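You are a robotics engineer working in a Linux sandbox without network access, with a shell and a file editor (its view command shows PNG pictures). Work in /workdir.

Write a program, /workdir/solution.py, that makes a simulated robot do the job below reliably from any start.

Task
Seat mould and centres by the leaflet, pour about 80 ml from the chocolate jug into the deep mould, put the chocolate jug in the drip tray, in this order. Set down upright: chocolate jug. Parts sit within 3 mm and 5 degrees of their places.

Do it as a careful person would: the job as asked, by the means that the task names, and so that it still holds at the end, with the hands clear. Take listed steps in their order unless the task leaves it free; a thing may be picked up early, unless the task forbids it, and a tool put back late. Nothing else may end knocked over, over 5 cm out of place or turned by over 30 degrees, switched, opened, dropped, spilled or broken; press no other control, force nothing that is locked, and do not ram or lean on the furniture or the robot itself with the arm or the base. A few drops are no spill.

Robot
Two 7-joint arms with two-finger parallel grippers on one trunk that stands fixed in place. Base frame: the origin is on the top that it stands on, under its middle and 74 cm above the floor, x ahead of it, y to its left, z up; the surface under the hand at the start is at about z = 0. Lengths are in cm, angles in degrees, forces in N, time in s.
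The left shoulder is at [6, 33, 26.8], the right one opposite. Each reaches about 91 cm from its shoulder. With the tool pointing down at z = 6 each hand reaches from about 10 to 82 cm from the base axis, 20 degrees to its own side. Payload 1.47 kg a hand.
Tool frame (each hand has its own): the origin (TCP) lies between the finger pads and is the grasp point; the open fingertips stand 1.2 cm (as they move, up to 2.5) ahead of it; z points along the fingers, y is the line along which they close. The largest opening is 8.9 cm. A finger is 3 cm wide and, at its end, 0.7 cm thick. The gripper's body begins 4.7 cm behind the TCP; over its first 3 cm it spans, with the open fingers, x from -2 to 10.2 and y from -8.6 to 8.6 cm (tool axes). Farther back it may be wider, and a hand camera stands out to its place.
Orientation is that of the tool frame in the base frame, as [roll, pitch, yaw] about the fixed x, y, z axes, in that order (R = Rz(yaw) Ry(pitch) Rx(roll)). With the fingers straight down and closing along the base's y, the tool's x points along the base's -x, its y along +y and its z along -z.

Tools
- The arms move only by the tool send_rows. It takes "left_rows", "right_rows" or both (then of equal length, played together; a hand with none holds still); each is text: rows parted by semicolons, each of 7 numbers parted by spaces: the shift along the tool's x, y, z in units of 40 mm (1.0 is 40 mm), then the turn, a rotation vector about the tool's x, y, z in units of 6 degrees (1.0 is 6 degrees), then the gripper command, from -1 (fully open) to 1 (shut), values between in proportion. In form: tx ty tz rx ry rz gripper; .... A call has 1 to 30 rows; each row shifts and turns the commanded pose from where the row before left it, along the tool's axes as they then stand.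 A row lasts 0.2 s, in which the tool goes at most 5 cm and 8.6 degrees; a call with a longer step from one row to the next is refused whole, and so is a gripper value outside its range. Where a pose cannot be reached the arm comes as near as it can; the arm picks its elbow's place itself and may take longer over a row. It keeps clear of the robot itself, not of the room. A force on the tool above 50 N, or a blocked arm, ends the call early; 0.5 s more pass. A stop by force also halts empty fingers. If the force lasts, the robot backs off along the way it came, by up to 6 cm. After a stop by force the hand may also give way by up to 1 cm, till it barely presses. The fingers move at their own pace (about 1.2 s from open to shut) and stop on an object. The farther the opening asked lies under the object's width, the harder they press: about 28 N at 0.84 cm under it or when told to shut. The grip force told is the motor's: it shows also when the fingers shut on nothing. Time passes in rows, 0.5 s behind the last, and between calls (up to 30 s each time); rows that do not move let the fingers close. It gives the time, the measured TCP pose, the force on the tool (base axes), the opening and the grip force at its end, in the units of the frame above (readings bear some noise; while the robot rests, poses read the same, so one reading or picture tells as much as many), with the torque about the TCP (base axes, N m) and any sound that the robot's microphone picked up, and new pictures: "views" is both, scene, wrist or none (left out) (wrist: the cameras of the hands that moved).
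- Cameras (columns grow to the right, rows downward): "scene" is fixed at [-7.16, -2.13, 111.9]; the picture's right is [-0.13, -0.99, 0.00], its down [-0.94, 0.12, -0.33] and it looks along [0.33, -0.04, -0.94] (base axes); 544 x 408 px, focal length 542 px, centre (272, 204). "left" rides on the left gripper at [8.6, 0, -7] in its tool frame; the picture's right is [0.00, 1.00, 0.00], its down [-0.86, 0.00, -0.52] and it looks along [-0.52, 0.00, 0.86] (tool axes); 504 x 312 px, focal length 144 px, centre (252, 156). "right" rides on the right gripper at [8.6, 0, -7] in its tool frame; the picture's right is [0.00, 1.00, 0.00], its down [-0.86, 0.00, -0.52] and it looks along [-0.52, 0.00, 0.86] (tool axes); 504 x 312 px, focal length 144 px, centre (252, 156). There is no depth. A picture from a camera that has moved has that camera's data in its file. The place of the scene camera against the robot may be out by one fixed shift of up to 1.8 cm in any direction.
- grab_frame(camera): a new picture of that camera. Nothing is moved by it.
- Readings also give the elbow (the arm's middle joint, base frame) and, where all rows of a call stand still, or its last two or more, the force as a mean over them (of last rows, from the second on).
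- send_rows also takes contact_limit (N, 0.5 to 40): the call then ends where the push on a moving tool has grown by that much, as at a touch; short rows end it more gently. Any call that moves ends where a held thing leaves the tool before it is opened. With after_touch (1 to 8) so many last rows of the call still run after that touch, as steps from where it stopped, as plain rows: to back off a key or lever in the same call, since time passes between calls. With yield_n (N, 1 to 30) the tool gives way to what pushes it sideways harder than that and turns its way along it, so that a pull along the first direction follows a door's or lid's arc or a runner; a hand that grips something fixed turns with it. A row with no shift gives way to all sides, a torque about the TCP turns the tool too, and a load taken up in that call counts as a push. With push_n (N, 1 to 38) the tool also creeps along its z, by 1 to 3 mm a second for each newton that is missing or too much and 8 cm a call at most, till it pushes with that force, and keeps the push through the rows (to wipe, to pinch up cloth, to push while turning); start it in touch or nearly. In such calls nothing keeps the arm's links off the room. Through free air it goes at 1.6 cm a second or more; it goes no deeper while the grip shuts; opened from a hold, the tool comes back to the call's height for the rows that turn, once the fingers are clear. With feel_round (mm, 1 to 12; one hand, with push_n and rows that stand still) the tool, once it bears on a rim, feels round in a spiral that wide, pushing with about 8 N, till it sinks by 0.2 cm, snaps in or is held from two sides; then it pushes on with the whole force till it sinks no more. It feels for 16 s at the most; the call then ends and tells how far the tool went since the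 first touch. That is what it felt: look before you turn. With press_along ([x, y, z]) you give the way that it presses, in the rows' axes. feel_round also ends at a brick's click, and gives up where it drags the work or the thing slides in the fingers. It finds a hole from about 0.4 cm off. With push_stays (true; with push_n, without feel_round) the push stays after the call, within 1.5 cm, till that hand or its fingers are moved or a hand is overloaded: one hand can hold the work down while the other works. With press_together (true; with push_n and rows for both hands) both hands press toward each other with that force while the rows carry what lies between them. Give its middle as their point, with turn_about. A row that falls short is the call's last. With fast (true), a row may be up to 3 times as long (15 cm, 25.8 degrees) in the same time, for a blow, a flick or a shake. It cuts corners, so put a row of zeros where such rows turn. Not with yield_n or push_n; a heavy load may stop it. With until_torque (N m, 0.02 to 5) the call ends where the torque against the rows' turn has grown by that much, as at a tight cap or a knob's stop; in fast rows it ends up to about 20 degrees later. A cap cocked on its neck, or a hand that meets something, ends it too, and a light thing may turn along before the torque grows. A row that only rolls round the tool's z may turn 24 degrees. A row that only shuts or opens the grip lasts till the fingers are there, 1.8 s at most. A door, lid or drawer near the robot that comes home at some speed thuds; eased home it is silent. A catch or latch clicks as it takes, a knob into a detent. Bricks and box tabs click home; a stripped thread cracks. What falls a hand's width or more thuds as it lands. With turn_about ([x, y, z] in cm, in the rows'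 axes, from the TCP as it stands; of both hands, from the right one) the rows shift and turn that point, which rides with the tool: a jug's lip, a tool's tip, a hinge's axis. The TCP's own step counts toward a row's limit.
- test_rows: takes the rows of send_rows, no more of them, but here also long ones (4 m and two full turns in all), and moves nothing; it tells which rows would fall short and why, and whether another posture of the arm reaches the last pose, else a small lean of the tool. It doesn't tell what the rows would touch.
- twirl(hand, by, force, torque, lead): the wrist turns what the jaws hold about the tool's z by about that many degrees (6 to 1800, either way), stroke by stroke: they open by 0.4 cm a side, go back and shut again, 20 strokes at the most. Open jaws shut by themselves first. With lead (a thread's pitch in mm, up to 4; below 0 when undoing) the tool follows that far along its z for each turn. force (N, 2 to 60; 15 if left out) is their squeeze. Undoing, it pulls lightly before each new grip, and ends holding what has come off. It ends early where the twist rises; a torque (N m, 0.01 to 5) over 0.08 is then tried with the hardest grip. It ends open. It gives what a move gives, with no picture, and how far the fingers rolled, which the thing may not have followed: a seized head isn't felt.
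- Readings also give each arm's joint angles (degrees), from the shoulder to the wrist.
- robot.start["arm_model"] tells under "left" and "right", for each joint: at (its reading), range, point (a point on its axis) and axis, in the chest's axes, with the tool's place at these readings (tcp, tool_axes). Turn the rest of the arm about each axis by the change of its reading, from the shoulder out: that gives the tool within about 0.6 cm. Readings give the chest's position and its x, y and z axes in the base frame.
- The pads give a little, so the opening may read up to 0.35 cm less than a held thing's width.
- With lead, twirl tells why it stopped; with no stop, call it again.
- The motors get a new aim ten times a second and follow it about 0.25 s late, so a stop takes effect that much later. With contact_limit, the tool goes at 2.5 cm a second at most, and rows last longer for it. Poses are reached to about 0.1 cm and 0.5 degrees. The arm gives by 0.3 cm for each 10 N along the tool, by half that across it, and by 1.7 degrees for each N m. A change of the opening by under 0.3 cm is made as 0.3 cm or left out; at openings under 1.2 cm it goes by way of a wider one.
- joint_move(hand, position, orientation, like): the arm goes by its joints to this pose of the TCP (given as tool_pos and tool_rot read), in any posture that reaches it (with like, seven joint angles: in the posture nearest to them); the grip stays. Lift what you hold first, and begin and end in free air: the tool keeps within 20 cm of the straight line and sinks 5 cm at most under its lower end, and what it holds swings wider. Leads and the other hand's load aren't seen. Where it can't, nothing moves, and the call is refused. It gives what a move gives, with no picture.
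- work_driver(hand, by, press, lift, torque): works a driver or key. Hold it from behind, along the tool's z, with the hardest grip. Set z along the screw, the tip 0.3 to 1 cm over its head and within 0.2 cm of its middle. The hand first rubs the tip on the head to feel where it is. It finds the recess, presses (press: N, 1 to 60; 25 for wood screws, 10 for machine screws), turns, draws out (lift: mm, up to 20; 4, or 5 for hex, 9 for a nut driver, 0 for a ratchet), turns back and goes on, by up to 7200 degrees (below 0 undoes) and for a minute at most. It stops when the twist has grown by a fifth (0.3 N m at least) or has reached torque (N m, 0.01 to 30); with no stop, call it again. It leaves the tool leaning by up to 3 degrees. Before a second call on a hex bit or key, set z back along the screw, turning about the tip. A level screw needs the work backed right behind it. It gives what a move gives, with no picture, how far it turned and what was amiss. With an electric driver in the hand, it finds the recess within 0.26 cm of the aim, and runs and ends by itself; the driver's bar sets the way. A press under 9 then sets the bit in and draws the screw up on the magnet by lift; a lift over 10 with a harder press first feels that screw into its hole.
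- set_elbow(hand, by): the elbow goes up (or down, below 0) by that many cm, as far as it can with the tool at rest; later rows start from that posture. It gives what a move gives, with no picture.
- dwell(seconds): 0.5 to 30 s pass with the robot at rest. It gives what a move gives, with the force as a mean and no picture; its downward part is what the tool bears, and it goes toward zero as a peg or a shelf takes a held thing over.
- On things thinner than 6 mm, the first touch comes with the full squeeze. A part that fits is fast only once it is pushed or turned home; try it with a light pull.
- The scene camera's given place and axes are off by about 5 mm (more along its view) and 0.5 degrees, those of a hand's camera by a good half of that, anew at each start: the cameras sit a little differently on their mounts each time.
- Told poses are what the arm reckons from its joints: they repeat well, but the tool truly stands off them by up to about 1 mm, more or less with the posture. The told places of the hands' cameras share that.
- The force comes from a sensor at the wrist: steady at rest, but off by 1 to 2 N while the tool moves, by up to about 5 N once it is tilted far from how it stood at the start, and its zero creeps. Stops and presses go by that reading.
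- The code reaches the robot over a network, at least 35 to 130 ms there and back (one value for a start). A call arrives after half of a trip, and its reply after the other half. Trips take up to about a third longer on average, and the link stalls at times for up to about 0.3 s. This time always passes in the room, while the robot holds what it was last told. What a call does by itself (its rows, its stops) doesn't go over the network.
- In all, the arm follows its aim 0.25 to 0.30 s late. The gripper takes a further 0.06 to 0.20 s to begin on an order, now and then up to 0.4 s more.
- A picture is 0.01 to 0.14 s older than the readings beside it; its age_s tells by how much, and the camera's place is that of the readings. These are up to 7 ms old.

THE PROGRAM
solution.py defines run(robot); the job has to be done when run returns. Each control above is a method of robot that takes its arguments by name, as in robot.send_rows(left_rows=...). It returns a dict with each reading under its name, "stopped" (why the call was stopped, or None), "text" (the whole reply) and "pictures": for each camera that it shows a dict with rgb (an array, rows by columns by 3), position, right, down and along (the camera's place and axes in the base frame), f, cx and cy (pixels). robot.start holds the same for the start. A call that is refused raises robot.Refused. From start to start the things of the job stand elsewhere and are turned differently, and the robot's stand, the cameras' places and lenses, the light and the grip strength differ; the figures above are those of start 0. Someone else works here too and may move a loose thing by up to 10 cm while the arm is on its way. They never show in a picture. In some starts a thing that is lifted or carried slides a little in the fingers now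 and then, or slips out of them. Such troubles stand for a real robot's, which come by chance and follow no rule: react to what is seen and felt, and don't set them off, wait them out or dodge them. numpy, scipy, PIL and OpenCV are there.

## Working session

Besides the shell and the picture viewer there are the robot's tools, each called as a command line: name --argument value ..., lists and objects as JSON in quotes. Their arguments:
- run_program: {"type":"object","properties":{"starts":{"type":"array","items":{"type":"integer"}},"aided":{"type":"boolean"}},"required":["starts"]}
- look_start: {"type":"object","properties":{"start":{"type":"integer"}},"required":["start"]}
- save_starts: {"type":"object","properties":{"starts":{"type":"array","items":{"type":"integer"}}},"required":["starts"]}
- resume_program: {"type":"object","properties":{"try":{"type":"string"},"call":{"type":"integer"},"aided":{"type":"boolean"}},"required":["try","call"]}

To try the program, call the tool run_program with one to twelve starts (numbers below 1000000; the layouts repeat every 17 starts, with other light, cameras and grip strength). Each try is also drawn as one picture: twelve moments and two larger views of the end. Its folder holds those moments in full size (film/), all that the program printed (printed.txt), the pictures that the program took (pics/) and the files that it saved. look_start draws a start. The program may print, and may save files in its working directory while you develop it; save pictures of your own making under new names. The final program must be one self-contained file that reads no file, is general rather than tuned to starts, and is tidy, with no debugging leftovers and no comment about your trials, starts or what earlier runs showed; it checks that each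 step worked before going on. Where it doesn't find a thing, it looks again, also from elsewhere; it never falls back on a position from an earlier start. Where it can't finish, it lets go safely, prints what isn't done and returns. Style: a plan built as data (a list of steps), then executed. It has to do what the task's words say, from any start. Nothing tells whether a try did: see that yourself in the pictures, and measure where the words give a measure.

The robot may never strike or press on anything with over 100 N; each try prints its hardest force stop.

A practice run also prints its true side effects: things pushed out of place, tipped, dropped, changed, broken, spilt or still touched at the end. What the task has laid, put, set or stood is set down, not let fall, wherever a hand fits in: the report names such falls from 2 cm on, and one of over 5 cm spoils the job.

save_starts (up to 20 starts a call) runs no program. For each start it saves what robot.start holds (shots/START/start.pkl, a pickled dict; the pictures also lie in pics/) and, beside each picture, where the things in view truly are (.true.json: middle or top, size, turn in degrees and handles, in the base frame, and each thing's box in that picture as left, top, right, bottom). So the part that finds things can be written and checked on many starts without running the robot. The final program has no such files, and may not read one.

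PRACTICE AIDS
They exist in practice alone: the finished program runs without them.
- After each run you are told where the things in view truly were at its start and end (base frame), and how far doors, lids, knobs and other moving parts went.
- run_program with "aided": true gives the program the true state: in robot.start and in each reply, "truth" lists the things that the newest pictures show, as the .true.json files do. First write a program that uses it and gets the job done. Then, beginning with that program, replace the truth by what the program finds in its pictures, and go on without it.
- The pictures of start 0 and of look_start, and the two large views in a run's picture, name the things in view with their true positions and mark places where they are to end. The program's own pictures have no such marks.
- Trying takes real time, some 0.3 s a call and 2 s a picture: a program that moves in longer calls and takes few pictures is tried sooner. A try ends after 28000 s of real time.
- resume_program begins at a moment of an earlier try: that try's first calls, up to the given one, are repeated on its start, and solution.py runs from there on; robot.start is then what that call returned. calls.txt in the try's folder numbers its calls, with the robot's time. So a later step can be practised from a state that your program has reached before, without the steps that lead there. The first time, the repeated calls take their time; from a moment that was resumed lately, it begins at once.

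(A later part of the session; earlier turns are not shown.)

View /workdir/runs/069_start5089/film/11_919s.png

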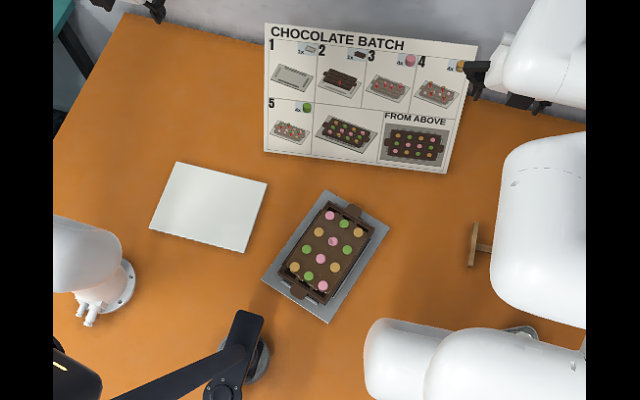

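```bash
cd /workdir && wc -l solution.py
```

```text
2453 solution.py
```

```bash
cd /workdir && python3 -c "
for s in [5091,5092,5093,5094,5095,161803,246810,480221,733019,866025]: print(s, s%17)"
```

```text
5091 8
5092 9
5093 10
5094 11
5095 12
161803 14
246810 4
480221 5
733019 13
866025 11
```

run_program --starts '[5091,5092,5093,5094,5095,161803,246810,480221,733019,866025]'

```text
start 5091: the program ran to its end; ended at 810 s after 517 calls; force stops 0; side effects: none; picture: runs/070_start5091/film.png
truly, at the start (base frame, cm): steel carrier middle [50.8, -1.1, 0.7], turned -110.0 degrees; deep mould middle [79.9, 11.4, 3.0], turned -5.0 degrees; marshmallow centre middle [8.8, -3.0, 1.3], turned -146.0 degrees; biscuit centre middle [7.2, 13.6, 1.0], turned 143.0 degrees; marzipan centre middle [13.0, 17.8, 1.0], turned 89.0 degrees; biscuit centre middle [17.1, 4.4, 1.8], turned -28.0 degrees; marzipan centre middle [24.2, 25.0, 1.0], turned 109.0 degrees; marshmallow centre middle [17.5, -12.7, 1.0], turned 77.0 degrees; marshmallow centre middle [23.6, -0.2, 1.8], turned 0.0 degrees; marzipan centre middle [21.4, 17.2, 1.0], turned -101.0 degrees; biscuit centre middle [21.0, 4.7, 1.8], turned -86.0 degrees; marzipan centre middle [28.9, 7.8, 1.8], turned 46.0 degrees; biscuit centre middle [33.8, 9.9, 1.0], turned 33.0 degrees; marshmallow centre middle [29.1, -10.7, 1.0], turned 99.0 degrees; chocolate jug middle [70.6, -6.1, 4.3], turned 108.0 degrees; drip tray top [90.9, -11.1, 0.4], turned 29.0 degrees
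truly, at the end (base frame, cm): steel carrier middle [50.8, -1.1, 0.7], turned -110.0 degrees; deep mould middle [50.8, -1.1, 1.5], turned -111.0 degrees; marshmallow centre middle [51.8, -8.8, 1.9], turned 160.0 degrees; biscuit centre middle [56.6, 4.0, 1.9], turned -167.0 degrees; marzipan centre middle [55.0, -0.3, 1.9], turned 47.0 degrees; biscuit centre middle [53.4, -4.5, 1.9], turned -73.0 degrees; marzipan centre middle [53.3, 5.3, 1.9], turned 80.0 degrees; marshmallow centre middle [51.6, 1.1, 1.9], turned 121.0 degrees; marshmallow centre middle [50.0, -3.3, 1.9], turned 30.0 degrees; marzipan centre middle [48.5, -7.6, 1.9], turned -147.0 degrees; biscuit centre middle [48.2, 2.3, 1.9], turned -117.0 degrees; marzipan centre middle [46.6, -2.1, 1.9], turned 16.0 degrees; biscuit centre middle [45.1, -6.4, 1.9], turned 18.0 degrees; marshmallow centre middle [49.7, 6.6, 1.9], turned 129.0 degrees; chocolate jug middle [90.1, -11.7, 4.7], turned -16.0 degrees; leaflet middle [62.9, 32.0, 13.3], turned -6.0 degrees
About 81 of 95 ml are poured.
All done.

start 5092: the program ran to its end; ended at 695 s after 461 calls; force stops 0; side effects: none; picture: runs/070_start5092/film.png
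truly, at the start (base frame, cm): steel carrier middle [28.2, 4.2, 0.7], turned 169.0 degrees; deep mould middle [50.2, -25.6, 3.0], turned -77.0 degrees; marshmallow centre middle [42.4, 49.3, 1.0], turned -44.0 degrees; biscuit centre middle [42.2, 44.5, 1.8], turned 74.0 degrees; marzipan centre middle [59.4, 40.0, 1.0], turned 2.0 degrees; biscuit centre middle [39.9, 38.6, 1.8], turned -3.0 degrees; marzipan centre middle [46.7, 37.6, 1.8], turned -66.0 degrees; marshmallow centre middle [34.8, 36.6, 1.8], turned -90.0 degrees; marshmallow centre middle [34.8, 31.4, 1.8], turned -90.0 degrees; marzipan centre middle [57.5, 28.7, 1.0], turned -130.0 degrees; biscuit centre middle [40.0, 31.4, 1.8], turned -90.0 degrees; marzipan centre middle [58.1, 10.9, 1.0], turned 155.0 degrees; biscuit centre middle [48.9, 11.5, 1.0], turned 134.0 degrees; marshmallow centre middle [34.2, 24.9, 1.8], turned -16.0 degrees; chocolate jug middle [27.6, -20.6, 4.3], turned -1.0 degrees; drip tray top [27.6, -37.4, 0.4], turned -56.0 degrees
truly, at the end (base frame, cm): steel carrier middle [28.2, 4.2, 0.7], turned 169.0 degrees; deep mould middle [28.2, 4.2, 1.5], turned -12.0 degrees; marshmallow centre middle [35.6, 6.2, 1.9], turned -120.0 degrees; biscuit centre middle [22.1, 9.0, 1.9], turned 0.0 degrees; marzipan centre middle [26.7, 8.1, 1.9], turned -58.0 degrees; biscuit centre middle [31.2, 7.2, 1.9], turned -69.0 degrees; marzipan centre middle [21.5, 5.5, 1.9], turned -141.0 degrees; marshmallow centre middle [26.0, 4.7, 1.9], turned -151.0 degrees; marshmallow centre middle [30.4, 3.6, 1.9], turned -104.0 degrees; marzipan centre middle [34.9, 2.7, 1.9], turned -176.0 degrees; biscuit centre middle [25.2, 1.2, 1.9], turned -152.0 degrees; marzipan centre middle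 [29.7, 0.2, 1.9], turned 110.0 degrees; biscuit centre middle [34.2, -0.8, 1.9], turned 104.0 degrees; marshmallow centre middle [20.7, 2.1, 1.9], turned -16.0 degrees; chocolate jug middle [28.1, -36.8, 4.7], turned 48.0 degrees; drip tray top [27.6, -37.4, 0.4], turned -56.0 degrees
About 79 of 96 ml are poured.
All done.

start 5093: the program ran to its end; ended at 915 s after 583 calls; force stops 0; side effects: none; picture: runs/070_start5093/film.png
truly, at the start (base frame, cm): steel carrier middle [30.2, 7.7, 0.7], turned -87.0 degrees; deep mould middle [41.5, -31.1, 3.0], turned -92.0 degrees; marshmallow centre middle [21.0, 48.7, 1.0], turned 27.0 degrees; biscuit centre middle [37.5, 52.9, 1.0], turned -112.0 degrees; marzipan centre middle [39.6, 47.3, 1.0], turned 0.0 degrees; biscuit centre middle [35.4, 36.7, 1.8], turned -92.0 degrees; marzipan centre middle [40.6, 36.5, 1.8], turned -92.0 degrees; marshmallow centre middle [16.1, 28.4, 1.0], turned 78.0 degrees; marshmallow centre middle [20.4, 34.6, 1.0], turned 39.0 degrees; marzipan centre middle [43.4, 32.1, 1.8], turned 24.0 degrees; biscuit centre middle [32.4, 31.2, 1.8], turned 38.0 degrees; marzipan centre middle [40.1, 27.6, 1.8], turned -162.0 degrees; biscuit centre middle [32.2, 25.1, 1.8], turned -159.0 degrees; marshmallow centre middle [16.8, 23.8, 1.0], turned 47.0 degrees; chocolate jug middle [23.1, -18.2, 4.3], turned -90.0 degrees; drip tray top [24.9, -35.6, 0.4], turned -87.0 degrees
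truly, at the end (base frame, cm): steel carrier middle [30.2, 7.7, 0.7], turned -87.0 degrees; deep mould middle [30.2, 7.7, 1.5], turned -87.0 degrees; marshmallow centre middle [34.2, 1.1, 1.9], turned -71.0 degrees; biscuit centre middle [33.5, 14.9, 1.9], turned -174.0 degrees; marzipan centre middle [33.7, 10.3, 1.9], turned -148.0 degrees; biscuit centre middle [34.0, 5.7, 1.9], turned -131.0 degrees; marzipan centre middle [29.8, 14.7, 1.9], turned -138.0 degrees; marshmallow centre middle [30.0, 10.1, 1.9], turned 8.0 degrees; marzipan centre middle [30.6, 0.9, 1.9], turned -21.0 degrees; biscuit centre middle [26.4, 9.8, 1.9], turned 37.0 degrees; marzipan centre middle [26.8, 5.3, 1.9], turned 154.0 degrees; biscuit centre middle [27.0, 0.8, 1.9], turned -175.0 degrees; marshmallow centre middle [26.3, 14.4, 1.9], turned 116.0 degrees; chocolate jug middle [24.7, -34.8, 4.7], turned 105.0 degrees; drip tray top [24.9, -35.6, 0.4], turned -87.0 degrees; mould rest middle [41.4, -31.1, 1.0], turned -92.0 degrees
About 82 of 94 ml are poured.
All done.

start 5094: the program ran to its end; ended at 767 s after 483 calls; force stops 0; side effects: none; picture: runs/070_start5094/film.png
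truly, at the start (base frame, cm): steel carrier middle [20.7, 3.4, 0.7], turned -5.0 degrees; deep mould middle [41.7, -27.4, 3.0], turned -89.0 degrees; marshmallow centre middle [22.6, 39.6, 1.8], turned -97.0 degrees; biscuit centre middle [29.1, 41.2, 1.8], turned -117.0 degrees; marzipan centre middle [48.7, 43.3, 1.0], turned 4.0 degrees; biscuit centre middle [25.5, 34.5, 1.8], turned -146.0 degrees; marzipan centre middle [33.3, 35.1, 1.8], turned -129.0 degrees; marshmallow centre middle [20.4, 35.1, 1.8], turned -17.0 degrees; marshmallow centre middle [21.3, 29.3, 1.8], turned -97.0 degrees; marzipan centre middle [52.3, 29.3, 1.0], turned 111.0 degrees; biscuit centre middle [26.4, 28.6, 1.8], turned -97.0 degrees; marzipan centre middle [43.1, 30.8, 1.0], turned 162.0 degrees; biscuit centre middle [25.8, 23.5, 1.8], turned -97.0 degrees; marshmallow centre middle [20.6, 24.1, 1.8], turned -97.0 degrees; chocolate jug middle [23.5, -16.6, 4.3], turned 111.0 degrees; drip tray top [20.1, -36.3, 0.4], turned -95.0 degrees
truly, at the end (base frame, cm): steel carrier middle [20.7, 3.4, 0.7], turned -5.0 degrees; deep mould middle [20.6, 3.4, 1.5], turned -5.0 degrees; marshmallow centre middle [27.7, 6.4, 1.9], turned -160.0 degrees; biscuit centre middle [14.0, 7.4, 1.9], turned 154.0 degrees; marzipan centre middle [18.5, 7.2, 1.9], turned -69.0 degrees; biscuit centre middle [23.1, 6.7, 1.9], turned -146.0 degrees; marzipan centre middle [22.6, -0.5, 1.9], turned 156.0 degrees; marshmallow centre middle [22.9, 3.2, 1.9], turned -38.0 degrees; marzipan centre middle [27.6, 2.8, 1.9], turned 116.0 degrees; biscuit centre middle [27.2, -0.7, 1.9], turned -112.0 degrees; marshmallow centre middle [13.6, 0.5, 1.9], turned -97.0 degrees; chocolate jug middle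 [20.7, -35.7, 4.7], turned 41.0 degrees; drip tray top [20.1, -36.4, 0.4], turned -95.0 degrees; mould rest middle [41.7, -27.4, 1.0], turned -89.0 degrees; white board middle [26.8, 31.2, 0.4], turned -97.0 degrees; leaflet middle [61.9, -1.9, 13.3], turned -85.0 degrees
About 79 of 98 ml are poured.
All done.

start 5095: the program ran to its end; ended at 844 s after 542 calls; force stops 0; side effects: none; picture: runs/070_start5095/film.png
truly, at the start (base frame, cm): steel carrier middle [35.7, 7.8, 0.7], turned 2.0 degrees; deep mould middle [48.8, -29.3, 3.0], turned -84.0 degrees; biscuit centre middle [39.1, 52.8, 1.0], turned -67.0 degrees; marzipan centre middle [53.4, 40.6, 1.8], turned -99.0 degrees; biscuit centre middle [43.0, 35.2, 1.8], turned -86.0 degrees; marzipan centre middle [47.8, 35.6, 1.8], turned 119.0 degrees; marshmallow centre middle [21.5, 29.1, 1.0], turned -31.0 degrees; marshmallow centre middle [26.8, 35.9, 1.0], turned -156.0 degrees; marzipan centre middle [48.1, 29.5, 1.8], turned -109.0 degrees; biscuit centre middle [43.1, 31.1, 1.8], turned -109.0 degrees; marzipan centre middle [45.9, 22.6, 1.8], turned 34.0 degrees; biscuit centre middle [41.5, 26.2, 1.8], turned -109.0 degrees; marshmallow centre middle [34.9, 26.7, 1.8], turned 36.0 degrees; chocolate jug middle [23.3, -16.2, 4.3], turned -139.0 degrees; drip tray top [26.2, -34.4, 0.4], turned -129.0 degrees; white board middle [44.0, 33.6, 0.4], turned -109.0 degrees
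truly, at the end (base frame, cm): steel carrier middle [35.7, 7.8, 0.7], turned 2.0 degrees; deep mould middle [35.6, 7.8, 1.5], turned 2.0 degrees; marshmallow centre middle [42.4, 11.6, 1.9], turned -67.0 degrees; biscuit centre middle [28.8, 11.3, 1.9], turned -141.0 degrees; biscuit centre middle [37.8, 11.5, 1.9], turned -132.0 degrees; marzipan centre middle [28.8, 7.5, 1.9], turned 73.0 degrees; marzipan centre middle [42.4, 7.9, 1.9], turned -140.0 degrees; biscuit centre middle [33.4, 4.2, 1.9], turned -139.0 degrees; marzipan centre middle [38.0, 4.2, 1.9], turned 3.0 degrees; biscuit centre middle [42.5, 4.4, 1.9], turned -140.0 degrees; marshmallow centre middle [28.9, 4.0, 1.9], turned 36.0 degrees; chocolate jug middle [26.0, -33.7, 4.7], turned 107.0 degrees; drip tray top [26.2, -34.4, 0.4], turned -129.0 degrees; mould rest middle [48.8, -29.3, 1.0], turned -84.0 degrees; white board middle [44.0, 33.6, 0.4], turned -109.0 degrees; drip tray middle [26.2, -34.4, 0.6], turned -129.0 degrees
About 79 of 96 ml are poured.
All done.

start 161803: the program ran to its end; ended at 929 s after 585 calls; force stops 0; side effects: none; picture: runs/070_start161803/film.png
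truly, at the start (base frame, cm): steel carrier middle [26.2, -2.4, 0.7], turned 7.0 degrees; deep mould middle [46.1, -28.0, 3.0], turned -99.0 degrees; marshmallow centre middle [38.5, 44.1, 1.0], turned 86.0 degrees; biscuit centre middle [32.2, 36.5, 1.8], turned 81.0 degrees; marzipan centre middle [52.0, 34.0, 1.0], turned 97.0 degrees; biscuit centre middle [34.0, 31.5, 1.8], turned -22.0 degrees; marzipan centre middle [37.2, 29.3, 1.8], turned -89.0 degrees; marshmallow centre middle [23.4, 37.5, 1.0], turned -116.0 degrees; marshmallow centre middle [22.5, 29.2, 1.8], turned 38.0 degrees; marzipan centre middle [47.8, 29.4, 1.0], turned -137.0 degrees; biscuit centre middle [30.7, 23.6, 1.8], turned 42.0 degrees; marzipan centre middle [30.1, 14.8, 1.8], turned 80.0 degrees; biscuit centre middle [23.6, 20.3, 1.8], turned -95.0 degrees; marshmallow centre middle [15.5, 22.9, 1.0], turned 59.0 degrees; chocolate jug middle [24.9, -23.4, 4.3], turned 47.0 degrees; drip tray top [21.5, -42.2, 0.4], turned -62.0 degrees
truly, at the end (base frame, cm): steel carrier middle [26.2, -2.4, 0.7], turned 7.0 degrees; deep mould middle [26.2, -2.4, 1.5], turned 7.0 degrees; marshmallow centre middle [32.5, 2.0, 1.9], turned 10.0 degrees; biscuit centre middle [19.1, 0.3, 1.9], turned 177.0 degrees; marzipan centre middle [23.4, 0.9, 1.9], turned 38.0 degrees; biscuit centre middle [28.0, 1.4, 1.9], turned -52.0 degrees; marzipan centre middle [32.9, -1.4, 1.9], turned -106.0 degrees; marshmallow centre middle [23.9, -2.7, 1.9], turned 101.0 degrees; marzipan centre middle [19.4, -3.2, 1.9], turned 164.0 degrees; biscuit centre middle [24.4, -6.2, 1.9], turned 27.0 degrees; marzipan centre middle [29.0, -5.6, 1.9], turned 66.0 degrees; biscuit centre middle [33.5, -5.0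, 1.9], turned -126.0 degrees; marshmallow centre middle [19.9, -6.7, 1.9], turned -160.0 degrees; chocolate jug middle [22.0, -41.7, 4.7], turned 41.0 degrees; drip tray top [21.5, -42.2, 0.4], turned -62.0 degrees; mould rest middle [46.2, -28.0, 1.0], turned -99.0 degrees
seat a biscuit centre in row 3, place 4: the biscuit centre is no longer where it was
seat a biscuit centre in row 3, place 4: the biscuit centre is not to be seen where it was
About 83 of 95 ml are poured.
All done.

start 246810: the program ran to its end; ended at 738 s after 471 calls; force stops 0; side effects: none; picture: runs/070_start246810/film.png
truly, at the start (base frame, cm): steel carrier middle [41.8, 2.7, 0.7], turned -107.0 degrees; deep mould middle [45.9, -30.5, 3.0], turned -94.0 degrees; marshmallow centre middle [28.9, 44.8, 1.0], turned 87.0 degrees; biscuit centre middle [44.5, 46.0, 1.8], turned -103.0 degrees; marzipan centre middle [52.4, 43.7, 1.8], turned -108.0 degrees; biscuit centre middle [43.7, 39.4, 1.8], turned -38.0 degrees; marzipan centre middle [48.4, 39.8, 1.8], turned -103.0 degrees; marshmallow centre middle [21.4, 30.6, 1.0], turned 128.0 degrees; marshmallow centre middle [31.2, 37.4, 1.0], turned -96.0 degrees; marzipan centre middle [45.7, 34.0, 1.8], turned -31.0 degrees; biscuit centre middle [42.2, 35.9, 1.8], turned -103.0 degrees; marzipan centre middle [46.0, 29.6, 1.8], turned -103.0 degrees; biscuit centre middle [41.0, 30.8, 1.8], turned -103.0 degrees; marshmallow centre middle [25.5, 7.8, 1.0], turned -126.0 degrees; chocolate jug middle [22.1, -20.4, 4.3], turned 140.0 degrees; drip tray top [28.4, -36.9, 0.4], turned -82.0 degrees
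truly, at the end (base frame, cm): steel carrier middle [41.8, 2.7, 0.7], turned -107.0 degrees; deep mould middle [41.9, 2.6, 1.5], turned -107.0 degrees; marshmallow centre middle [43.3, -5.1, 1.9], turned 12.0 degrees; biscuit centre middle [47.3, 8.2, 1.9], turned -148.0 degrees; marzipan centre middle [46.0, 3.8, 1.9], turned -152.0 degrees; biscuit centre middle [44.7, -0.6, 1.9], turned -85.0 degrees; marzipan centre middle [43.9, 9.3, 1.9], turned -148.0 degrees; marshmallow centre middle [41.1, 0.6, 1.9], turned 97.0 degrees; marshmallow centre middle [42.6, 5.0, 1.9], turned 130.0 degrees; marzipan centre middle [40.0, -4.1, 1.9], turned -75.0 degrees; biscuit centre middle [39.0, 5.9, 1.9], turned -178.0 degrees; marzipan centre middle [37.7, 1.5, 1.9], turned -147.0 degrees; biscuit centre middle [36.4, -2.9, 1.9], turned -147.0 degrees; marshmallow centre middle [40.5, 10.3, 1.9], turned -142.0 degrees; chocolate jug middle [27.9, -36.4, 4.7], turned 137.0 degrees; drip tray top [28.4, -36.9, 0.4], turned -82.0 degrees
About 84 of 98 ml are poured.
All done.

start 480221: the program ran to its end; ended at 775 s after 473 calls; force stops 0; side effects: none; picture: runs/070_start480221/film.png
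truly, at the start (base frame, cm): steel carrier middle [48.0, -14.9, 0.7], turned -15.0 degrees; deep mould middle [71.7, 12.5, 3.0], turned -1.0 degrees; marshmallow centre middle [11.2, 12.2, 1.0], turned -32.0 degrees; biscuit centre middle [19.0, 12.5, 1.0], turned -99.0 degrees; biscuit centre middle [16.9, -2.0, 1.8], turned -2.0 degrees; marzipan centre middle [19.6, 3.6, 1.8], turned 24.0 degrees; marshmallow centre middle [16.7, -7.2, 1.8], turned -2.0 degrees; marshmallow centre middle [23.3, -9.6, 1.8], turned -55.0 degrees; marzipan centre middle [31.8, 9.6, 1.0], turned -4.0 degrees; biscuit centre middle [22.1, -2.1, 1.8], turned -2.0 degrees; marzipan centre middle [26.1, 4.6, 1.8], turned 164.0 degrees; biscuit centre middle [26.6, -4.6, 1.8], turned -106.0 degrees; marshmallow centre middle [28.1, -10.7, 1.8], turned 136.0 degrees; chocolate jug middle [67.4, -2.4, 4.3], turned -94.0 degrees; drip tray top [87.8, -7.9, 0.4], turned 17.0 degrees; leaflet middle [48.3, 33.8, 13.3], turned -10.0 degrees
truly, at the end (base frame, cm): steel carrier middle [48.0, -14.9, 0.7], turned -15.0 degrees; deep mould middle [48.1, -14.8, 1.5], turned -15.0 degrees; marshmallow centre middle [40.6, -16.4, 1.9], turned -92.0 degrees; biscuit centre middle [53.8, -19.9, 1.9], turned -158.0 degrees; marzipan centre middle [49.4, -18.9, 1.9], turned 33.0 degrees; biscuit centre middle [45.0, -17.7, 1.9], turned 13.0 degrees; marzipan centre middle [54.7, -16.5, 1.9], turned -6.0 degrees; marshmallow centre middle [50.4, -15.4, 1.9], turned 28.0 degrees; marshmallow centre middle [45.9, -14.3, 1.9], turned -9.0 degrees; marzipan centre middle [46.8, -10.7, 1.9], turned -33.0 degrees; biscuit centre middle [51.2, -11.9, 1.9], turned 13.0 degrees; marzipan centre middle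 [41.4, -13.0, 1.9], turned 133.0 degrees; biscuit centre middle [42.3, -9.6, 1.9], turned -90.0 degrees; marshmallow centre middle [55.7, -13.1, 1.9], turned 151.0 degrees; chocolate jug middle [87.2, -8.0, 4.7], turned -163.0 degrees; drip tray top [87.8, -7.9, 0.4], turned 17.0 degrees
seat a marshmallow centre in row 2, place 2: the marshmallow centre is not where it should be between the fingers
seat a marshmallow centre in row 2, place 2: the marshmallow centre is not to be seen where it was
seat a marzipan centre in row 2, place 4: the right arm was stopped: stopped in row 1 (right hand): the held thing left the tool; the commanded pose is now the measured one
About 76 of 98 ml are poured.
All done.

start 733019: the program ran to its end; ended at 762 s after 491 calls; force stops 0; side effects: none; picture: runs/070_start733019/film.png
truly, at the start (base frame, cm): steel carrier middle [41.1, 8.5, 0.7], turned -88.0 degrees; deep mould middle [49.2, -21.6, 3.0], turned -68.0 degrees; marshmallow centre middle [28.8, 45.9, 1.8], turned -111.0 degrees; biscuit centre middle [33.7, 44.0, 1.8], turned -111.0 degrees; marzipan centre middle [54.0, 43.9, 1.0], turned -159.0 degrees; biscuit centre middle [31.7, 39.2, 1.8], turned -111.0 degrees; marzipan centre middle [39.8, 37.0, 1.8], turned 86.0 degrees; marshmallow centre middle [26.9, 41.1, 1.8], turned -111.0 degrees; marshmallow centre middle [23.4, 35.4, 1.8], turned 117.0 degrees; marzipan centre middle [46.7, 32.5, 1.0], turned 76.0 degrees; biscuit centre middle [34.6, 35.9, 1.8], turned -74.0 degrees; marzipan centre middle [53.6, 13.4, 1.0], turned 24.0 degrees; biscuit centre middle [27.5, 30.4, 1.8], turned 109.0 degrees; marshmallow centre middle [23.1, 31.4, 1.8], turned -111.0 degrees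; chocolate jug middle [17.3, -15.8, 4.3], turned -144.0 degrees; drip tray top [30.1, -36.5, 0.4], turned -79.0 degrees
truly, at the end (base frame, cm): steel carrier middle [41.1, 8.5, 0.7], turned -88.0 degrees; deep mould middle [41.1, 8.4, 1.5], turned -88.0 degrees; marshmallow centre middle [45.0, 1.6, 1.9], turned -172.0 degrees; biscuit centre middle [44.5, 15.5, 1.9], turned -156.0 degrees; marzipan centre middle [44.7, 10.8, 1.9], turned 156.0 degrees; biscuit centre middle [44.7, 6.3, 1.9], turned -154.0 degrees; marzipan centre middle [40.8, 15.3, 1.9], turned 56.0 degrees; marshmallow centre middle [41.0, 10.7, 1.9], turned -142.0 degrees; marshmallow centre middle [41.3, 6.1, 1.9], turned 86.0 degrees; marzipan centre middle [41.5, 1.4, 1.9], turned 30.0 degrees; biscuit centre middle [37.4, 10.6, 1.9], turned -119.0 degrees; marzipan centre middle [37.7, 6.0, 1.9], turned 9.0 degrees; biscuit centre middle [37.7, 1.4, 1.9], turned 79.0 degrees; marshmallow centre middle [37.2, 15.2, 1.9], turned -172.0 degrees; chocolate jug middle [29.6, -36.0, 4.7], turned 139.0 degrees; drip tray top [30.1, -36.5, 0.4], turned -79.0 degrees
seat a biscuit centre in row 3, place 2: the left arm was stopped: stopped in row 4 (left hand): the held thing left the tool; the commanded pose is now the measured one
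seat a biscuit centre in row 3, place 2: the biscuit centre is not to be seen where it was
About 77 of 97 ml are poured.
All done.

start 866025: the program ran to its end; ended at 801 s after 519 calls; force stops 0; side effects: none; picture: runs/070_start866025/film.png
truly, at the start (base frame, cm): steel carrier middle [20.7, 3.4, 0.7], turned -5.0 degrees; deep mould middle [41.7, -27.4, 3.0], turned -89.0 degrees; marshmallow centre middle [22.6, 39.6, 1.8], turned -97.0 degrees; biscuit centre middle [29.1, 41.2, 1.8], turned -117.0 degrees; marzipan centre middle [48.7, 43.3, 1.0], turned 4.0 degrees; biscuit centre middle [25.5, 34.5, 1.8], turned -146.0 degrees; marzipan centre middle [33.3, 35.1, 1.8], turned -129.0 degrees; marshmallow centre middle [20.4, 35.1, 1.8], turned -17.0 degrees; marshmallow centre middle [21.3, 29.3, 1.8], turned -97.0 degrees; marzipan centre middle [52.3, 29.3, 1.0], turned 111.0 degrees; biscuit centre middle [26.4, 28.6, 1.8], turned -97.0 degrees; marzipan centre middle [43.1, 30.8, 1.0], turned 162.0 degrees; biscuit centre middle [25.8, 23.5, 1.8], turned -97.0 degrees; marshmallow centre middle [20.6, 24.1, 1.8], turned -97.0 degrees; chocolate jug middle [23.5, -16.6, 4.3], turned 111.0 degrees; drip tray top [20.1, -36.3, 0.4], turned -95.0 degrees
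truly, at the end (base frame, cm): steel carrier middle [20.7, 3.4, 0.7], turned -5.0 degrees; deep mould middle [20.7, 3.4, 1.5], turned -4.0 degrees; marshmallow centre middle [27.8, 6.4, 1.9], turned -160.0 degrees; biscuit centre middle [14.1, 7.5, 1.9], turned 154.0 degrees; marzipan centre middle [18.7, 7.2, 1.9], turned -70.0 degrees; biscuit centre middle [23.2, 6.8, 1.9], turned -147.0 degrees; marzipan centre middle [22.7, -0.4, 1.9], turned 157.0 degrees; marshmallow centre middle [18.4, 3.6, 1.9], turned 30.0 degrees; marshmallow centre middle [22.9, 3.3, 1.9], turned -38.0 degrees; marzipan centre middle [13.9, 3.9, 1.9], turned 50.0 degrees; biscuit centre middle [18.1, 0.0, 1.9], turned -94.0 degrees; marzipan centre middle [27.5, 2.8, 1.9], turned 116.0 degrees; biscuit centre middle [27.2, -0.7, 1.9], turned -112.0 degrees; marshmallow centre middle [13.6, 0.4, 1.9], turned -97.0 degrees; chocolate jug middle [20.6, -35.9, 4.7], turned 42.0 degrees; drip tray top [20.1, -36.3, 0.4], turned -95.0 degrees
About 83 of 101 ml are poured.
All done.
```

```bash
cd /workdir && cat dev/seat.py && ./py dev/seat.py <<'EOF'
5091 50.8 -1.1 -110 50.8 -1.1 -111 51.8 -8.8 56.6 4.0 55.0 -0.3 53.4 -4.5 53.3 5.3 51.6 1.1 50.0 -3.3 48.5 -7.6 48.2 2.3 46.6 -2.1 45.1 -6.4 49.7 6.6
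5092 28.2 4.2 169 28.2 4.2 -12 35.6 6.2 22.1 9.0 26.7 8.1 31.2 7.2 21.5 5.5 26.0 4.7 30.4 3.6 34.9 2.7 25.2 1.2 29.7 0.2 34.2 -0.8 20.7 2.1
5093 30.2 7.7 -87 30.2 7.7 -87 34.2 1.1 33.5 14.9 33.7 10.3 34.0 5.7 29.8 14.7 30.0 10.1 30.6 0.9 26.4 9.8 26.8 5.3 27.0 0.8 26.3 14.4
5094 20.7 3.4 -5 20.6 3.4 -5 27.7 6.4 14.0 7.4 18.5 7.2 23.1 6.7 22.6 -0.5 22.9 3.2 27.6 2.8 27.2 -0.7 13.6 0.5
5095 35.7 7.8 2 35.6 7.8 2 42.4 11.6 28.8 11.3 37.8 11.5 28.8 7.5 42.4 7.9 33.4 4.2 38.0 4.2 42.5 4.4 28.9 4.0
161803 26.2 -2.4 7 26.2 -2.4 7 32.5 2.0 19.1 0.3 23.4 0.9 28.0 1.4 32.9 -1.4 23.9 -2.7 19.4 -3.2 24.4 -6.2 29.0 -5.6 33.5 -5.0 19.9 -6.7
246810 41.8 2.7 -107 41.9 2.6 -107 43.3 -5.1 47.3 8.2 46.0 3.8 44.7 -0.6 43.9 9.3 41.1 0.6 42.6 5.0 40.0 -4.1 39.0 5.9 37.7 1.5 36.4 -2.9 40.5 10.3
480221 48.0 -14.9 -15 48.1 -14.8 -15 40.6 -16.4 53.8 -19.9 49.4 -18.9 45.0 -17.7 54.7 -16.5 50.4 -15.4 45.9 -14.3 46.8 -10.7 51.2 -11.9 41.4 -13.0 42.3 -9.6 55.7 -13.1
733019 41.1 8.5 -88 41.1 8.4 -88 45.0 1.6 44.5 15.5 44.7 10.8 44.7 6.3 40.8 15.3 41.0 10.7 41.3 6.1 41.5 1.4 37.4 10.6 37.7 6.0 37.7 1.4 37.2 15.2
866025 20.7 3.4 -5 20.7 3.4 -4 27.8 6.4 14.1 7.5 18.7 7.2 23.2 6.8 22.7 -0.4 18.4 3.6 22.9 3.3 13.9 3.9 18.1 0.0 27.5 2.8 27.2 -0.7 13.6 0.4
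EOF
```

```text
"""seat errors from pasted end truth: lines 'start cx cy cyaw mx my myaw  x y x y ...'"""
import sys
from rp import *
for l in sys.stdin:
    v=np.array(l.split(),float)
    if not len(v): continue
    C=Frame.level([v[1],v[2],0],v[3]); M=Frame.level([v[4],v[5],0],v[6]); P=np.c_[v[7:].reshape(-1,2),np.zeros(len(v[7:])//2)]
    G=np.array([[x,y,0] for x in(-6.9,-2.3,2.3,6.9) for y in(-3.6,0,3.6)])
    e=lambda F:length(F.into(P)[:,None]-G).min(1)
    print(int(v[0]),f'mould off {apart(C.pos,M.pos):.2f} {wrap(v[3]-v[6],180):.0f}deg; n{len(P)} centres vs mould max {e(M).max():.2f} mean {e(M).mean():.2f}; vs carrier max {e(C).max():.2f}')
5091 mould off 0.00 1deg; n12 centres vs mould max 0.21 mean 0.11; vs carrier max 0.16
5092 mould off 0.00 1deg; n12 centres vs mould max 0.18 mean 0.08; vs carrier max 0.23
5093 mould off 0.00 0deg; n11 centres vs mould max 0.18 mean 0.12; vs carrier max 0.18
5094 mould off 0.10 0deg; n9 centres vs mould max 0.21 mean 0.12; vs carrier max 0.23
5095 mould off 0.10 0deg; n9 centres vs mould max 0.26 mean 0.11; vs carrier max 0.24
161803 mould off 0.00 0deg; n11 centres vs mould max 0.22 mean 0.11; vs carrier max 0.22
246810 mould off 0.14 0deg; n12 centres vs mould max 0.24 mean 0.11; vs carrier max 0.30
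480221 mould off 0.14 0deg; n12 centres vs mould max 0.17 mean 0.07; vs carrier max 0.27
733019 mould off 0.10 0deg; n12 centres vs mould max 0.19 mean 0.08; vs carrier max 0.26
866025 mould off 0.00 -1deg; n12 centres vs mould max 0.14 mean 0.09; vs carrier max 0.14
```

```bash
cd /workdir && ./py dev/own4.py 070_start5091 070_start5092 070_start5093 070_start5094 070_start5095 070_start161803 070_start246810 070_start480221 070_start733019 070_start866025 2>&1 | tail -30; cp /tmp/m.png /tmp/own070.png; cat dev/endview2.py | head -40
```

```text
070_start5091 ['421_right', '431_right'] mould max 0.15 carrier max 0.21 differ 0.05
070_start5092 ['377_left', '386_left'] mould max 0.17 carrier max 0.18 differ 0.06
070_start5093 ['526_right', '537_left'] mould max 0.12 carrier max 0.13 differ 0.07
070_start5094 ['401_right', '415_left'] mould max 0.19 carrier max 0.20 differ 0.06
070_start5095 ['453_left', '466_left'] mould max 0.23 carrier max 0.19 differ 0.06
070_start161803 ['504_left', '513_left'] mould max 0.23 carrier max 0.24 differ 0.06
070_start246810 ['415_left', '424_left'] mould max 0.20 carrier max 0.22 differ 0.06
070_start480221 ['406_right', '417_right'] mould max 0.18 carrier max 0.21 differ 0.05
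070_start733019 ['406_left', '416_left'] mould max 0.14 carrier max 0.16 differ 0.06
070_start866025 ['437_right', '451_left'] mould max 0.17 carrier max 0.14 differ 0.04
"""largest late view of the mould, rectified at the centres' tops, after aligning it on the cavity grid; fitted seat errors"""
from endview import *
ims=[]
for a in sys.argv[2:]:
    s,v=a.split(':'); x,y,yaw=map(float,v.split(',')[:3]); F=Frame.level([x,y,0],yaw); best=None
    P=pics(f'{sys.argv[1]}_start{s}')
    for n in (22,34,50,70):
        for i,(f,c) in enumerate(P[-n:]):
            uv,z=proj(c,F.out([[-10,-6,2],[10,-6,2],[10,6,2],[-10,6,2]]))
            if (z>3).all() and (uv[:,0]>0).all() and (uv[:,0]<504).all() and (uv[:,1]>0).all() and (uv[:,1]<235).all():
                area=cv2.contourArea(uv.astype('f4'))
                if area>2500 and (best is None or area>best[0]): best=(area,f,c)
        if best: break
    ims.append(label(cv2.convertScaleAbs(ortho(best[1],best[2],F,2.7),alpha=1.5),f'{s} {os.path.basename(best[1])} of {os.path.basename(P[-1][0])}') if best else np.zeros((288,416,3),'u1'))
sheet(ims,3)
```

```bash
cd /workdir && ./py dev/endview2.py 070 5091:50.8,-1.1,-111 5092:28.2,4.2,-12 5093:30.2,7.7,-87 5094:20.6,3.4,-5 5095:35.6,7.8,2 161803:26.2,-2.4,7 246810:41.9,2.6,-107 480221:48.1,-14.8,-15 733019:41.1,8.4,-88 866025:20.7,3.4,-4; cp /tmp/m.png /tmp/end070.png; ls -la /tmp/end070.png
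```

```text
-rw-r--r-- 1 agent agent 1790651 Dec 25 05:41 /tmp/end070.png
```

View /tmp/end070.png

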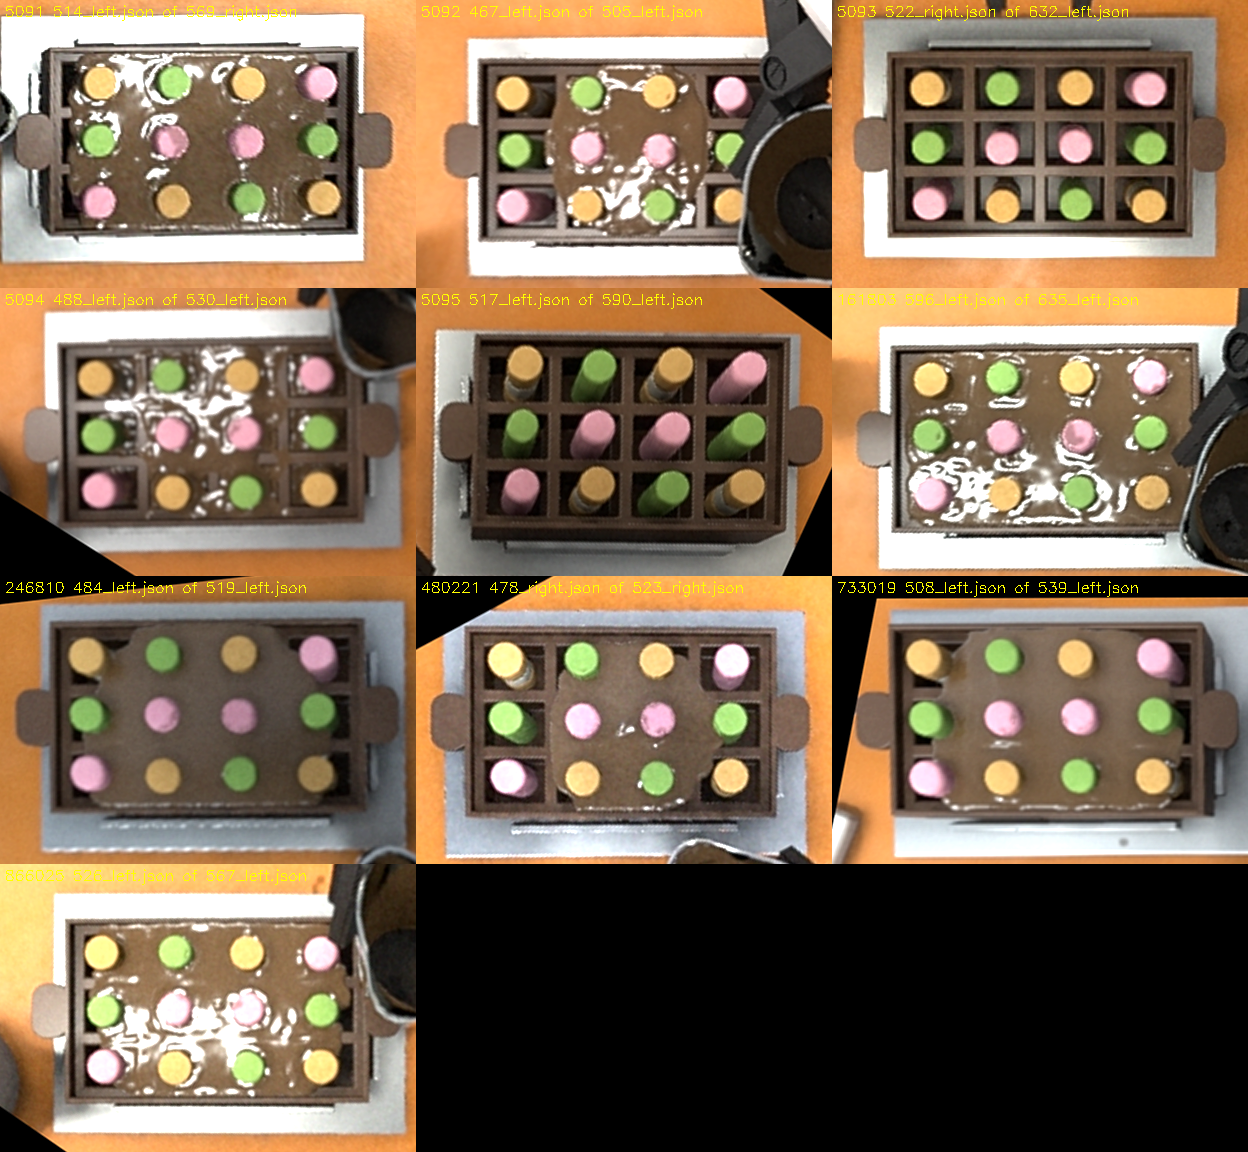

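```bash
cd /workdir && python3 - <<'EOF'
from PIL import Image
import glob
ims=[Image.open(sorted(glob.glob(f'runs/070_start{s}/film/11_*.png'))[0]).convert('RGB') for s in (5093,5095)]
w,h=ims[0].size
m=Image.new('RGB',(2*w,h))
for i,im in enumerate(ims): m.paste(im,(i*w,0))
m.save('/tmp/last070.png')
EOF
for d in runs/070_start*; do echo $d $(grep -ci "slid\|left the tool" $d/calls.txt) $(grep -c . $d/printed.txt); done; grep -n "slid" solution.py | head -30; md5sum solution.py final_069.py; grep -n "open(\|pickle\|np.load\|imwrite\|truth" solution.py | head
```

```text
runs/070_start161803 0 4
runs/070_start246810 0 2
runs/070_start480221 0 5
runs/070_start5091 0 2
runs/070_start5092 0 2
runs/070_start5093 0 2
runs/070_start5094 0 2
runs/070_start5095 0 2
runs/070_start733019 0 4
runs/070_start866025 0 2
817:def sliding(frame):
913:def slid_jug(view, jug, most):
918:    slid = (fit(SHAPES["jug"], jug.nudged(-slide * FREE[2]), [view], SHIFTS, (7, 4, 3, 2))
919:            for slide in np.arange(0, most, 0.5))
920:    return best_of([found, *(other for other in slid if jug.into(other.frame.pos)[2] > -most)])
1162:        """Follows a path with the jug in short, guarded stretches and looks after each whether it has slid."""
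1351:        found = slid_jug(self.look().past_fingers(), self.held.frame, LAST_HOLD - self.hold.inverse().pos[2])
1361:        """Looks whether the jug has slid; if it seems so, once more with the arm at rest."""
1367:        raise Setback("the jug has slid in the hand")
1650:        return fit(shape, centre.frame, views, sliding(centre.frame), (4, 2.5, 2), self.screens(centre))
2066:    def grip(heading, pitch, depth, slide=0.0):
2067:        return pose_with((slide, 0, TIPS - depth), centre.frame.pos, heading, pitch)
2311:    found = slid_jug(view, jug, 1.2)
958d3144d5108558578db3dae1180fd7  solution.py
958d3144d5108558578db3dae1180fd7  final_069.py
```

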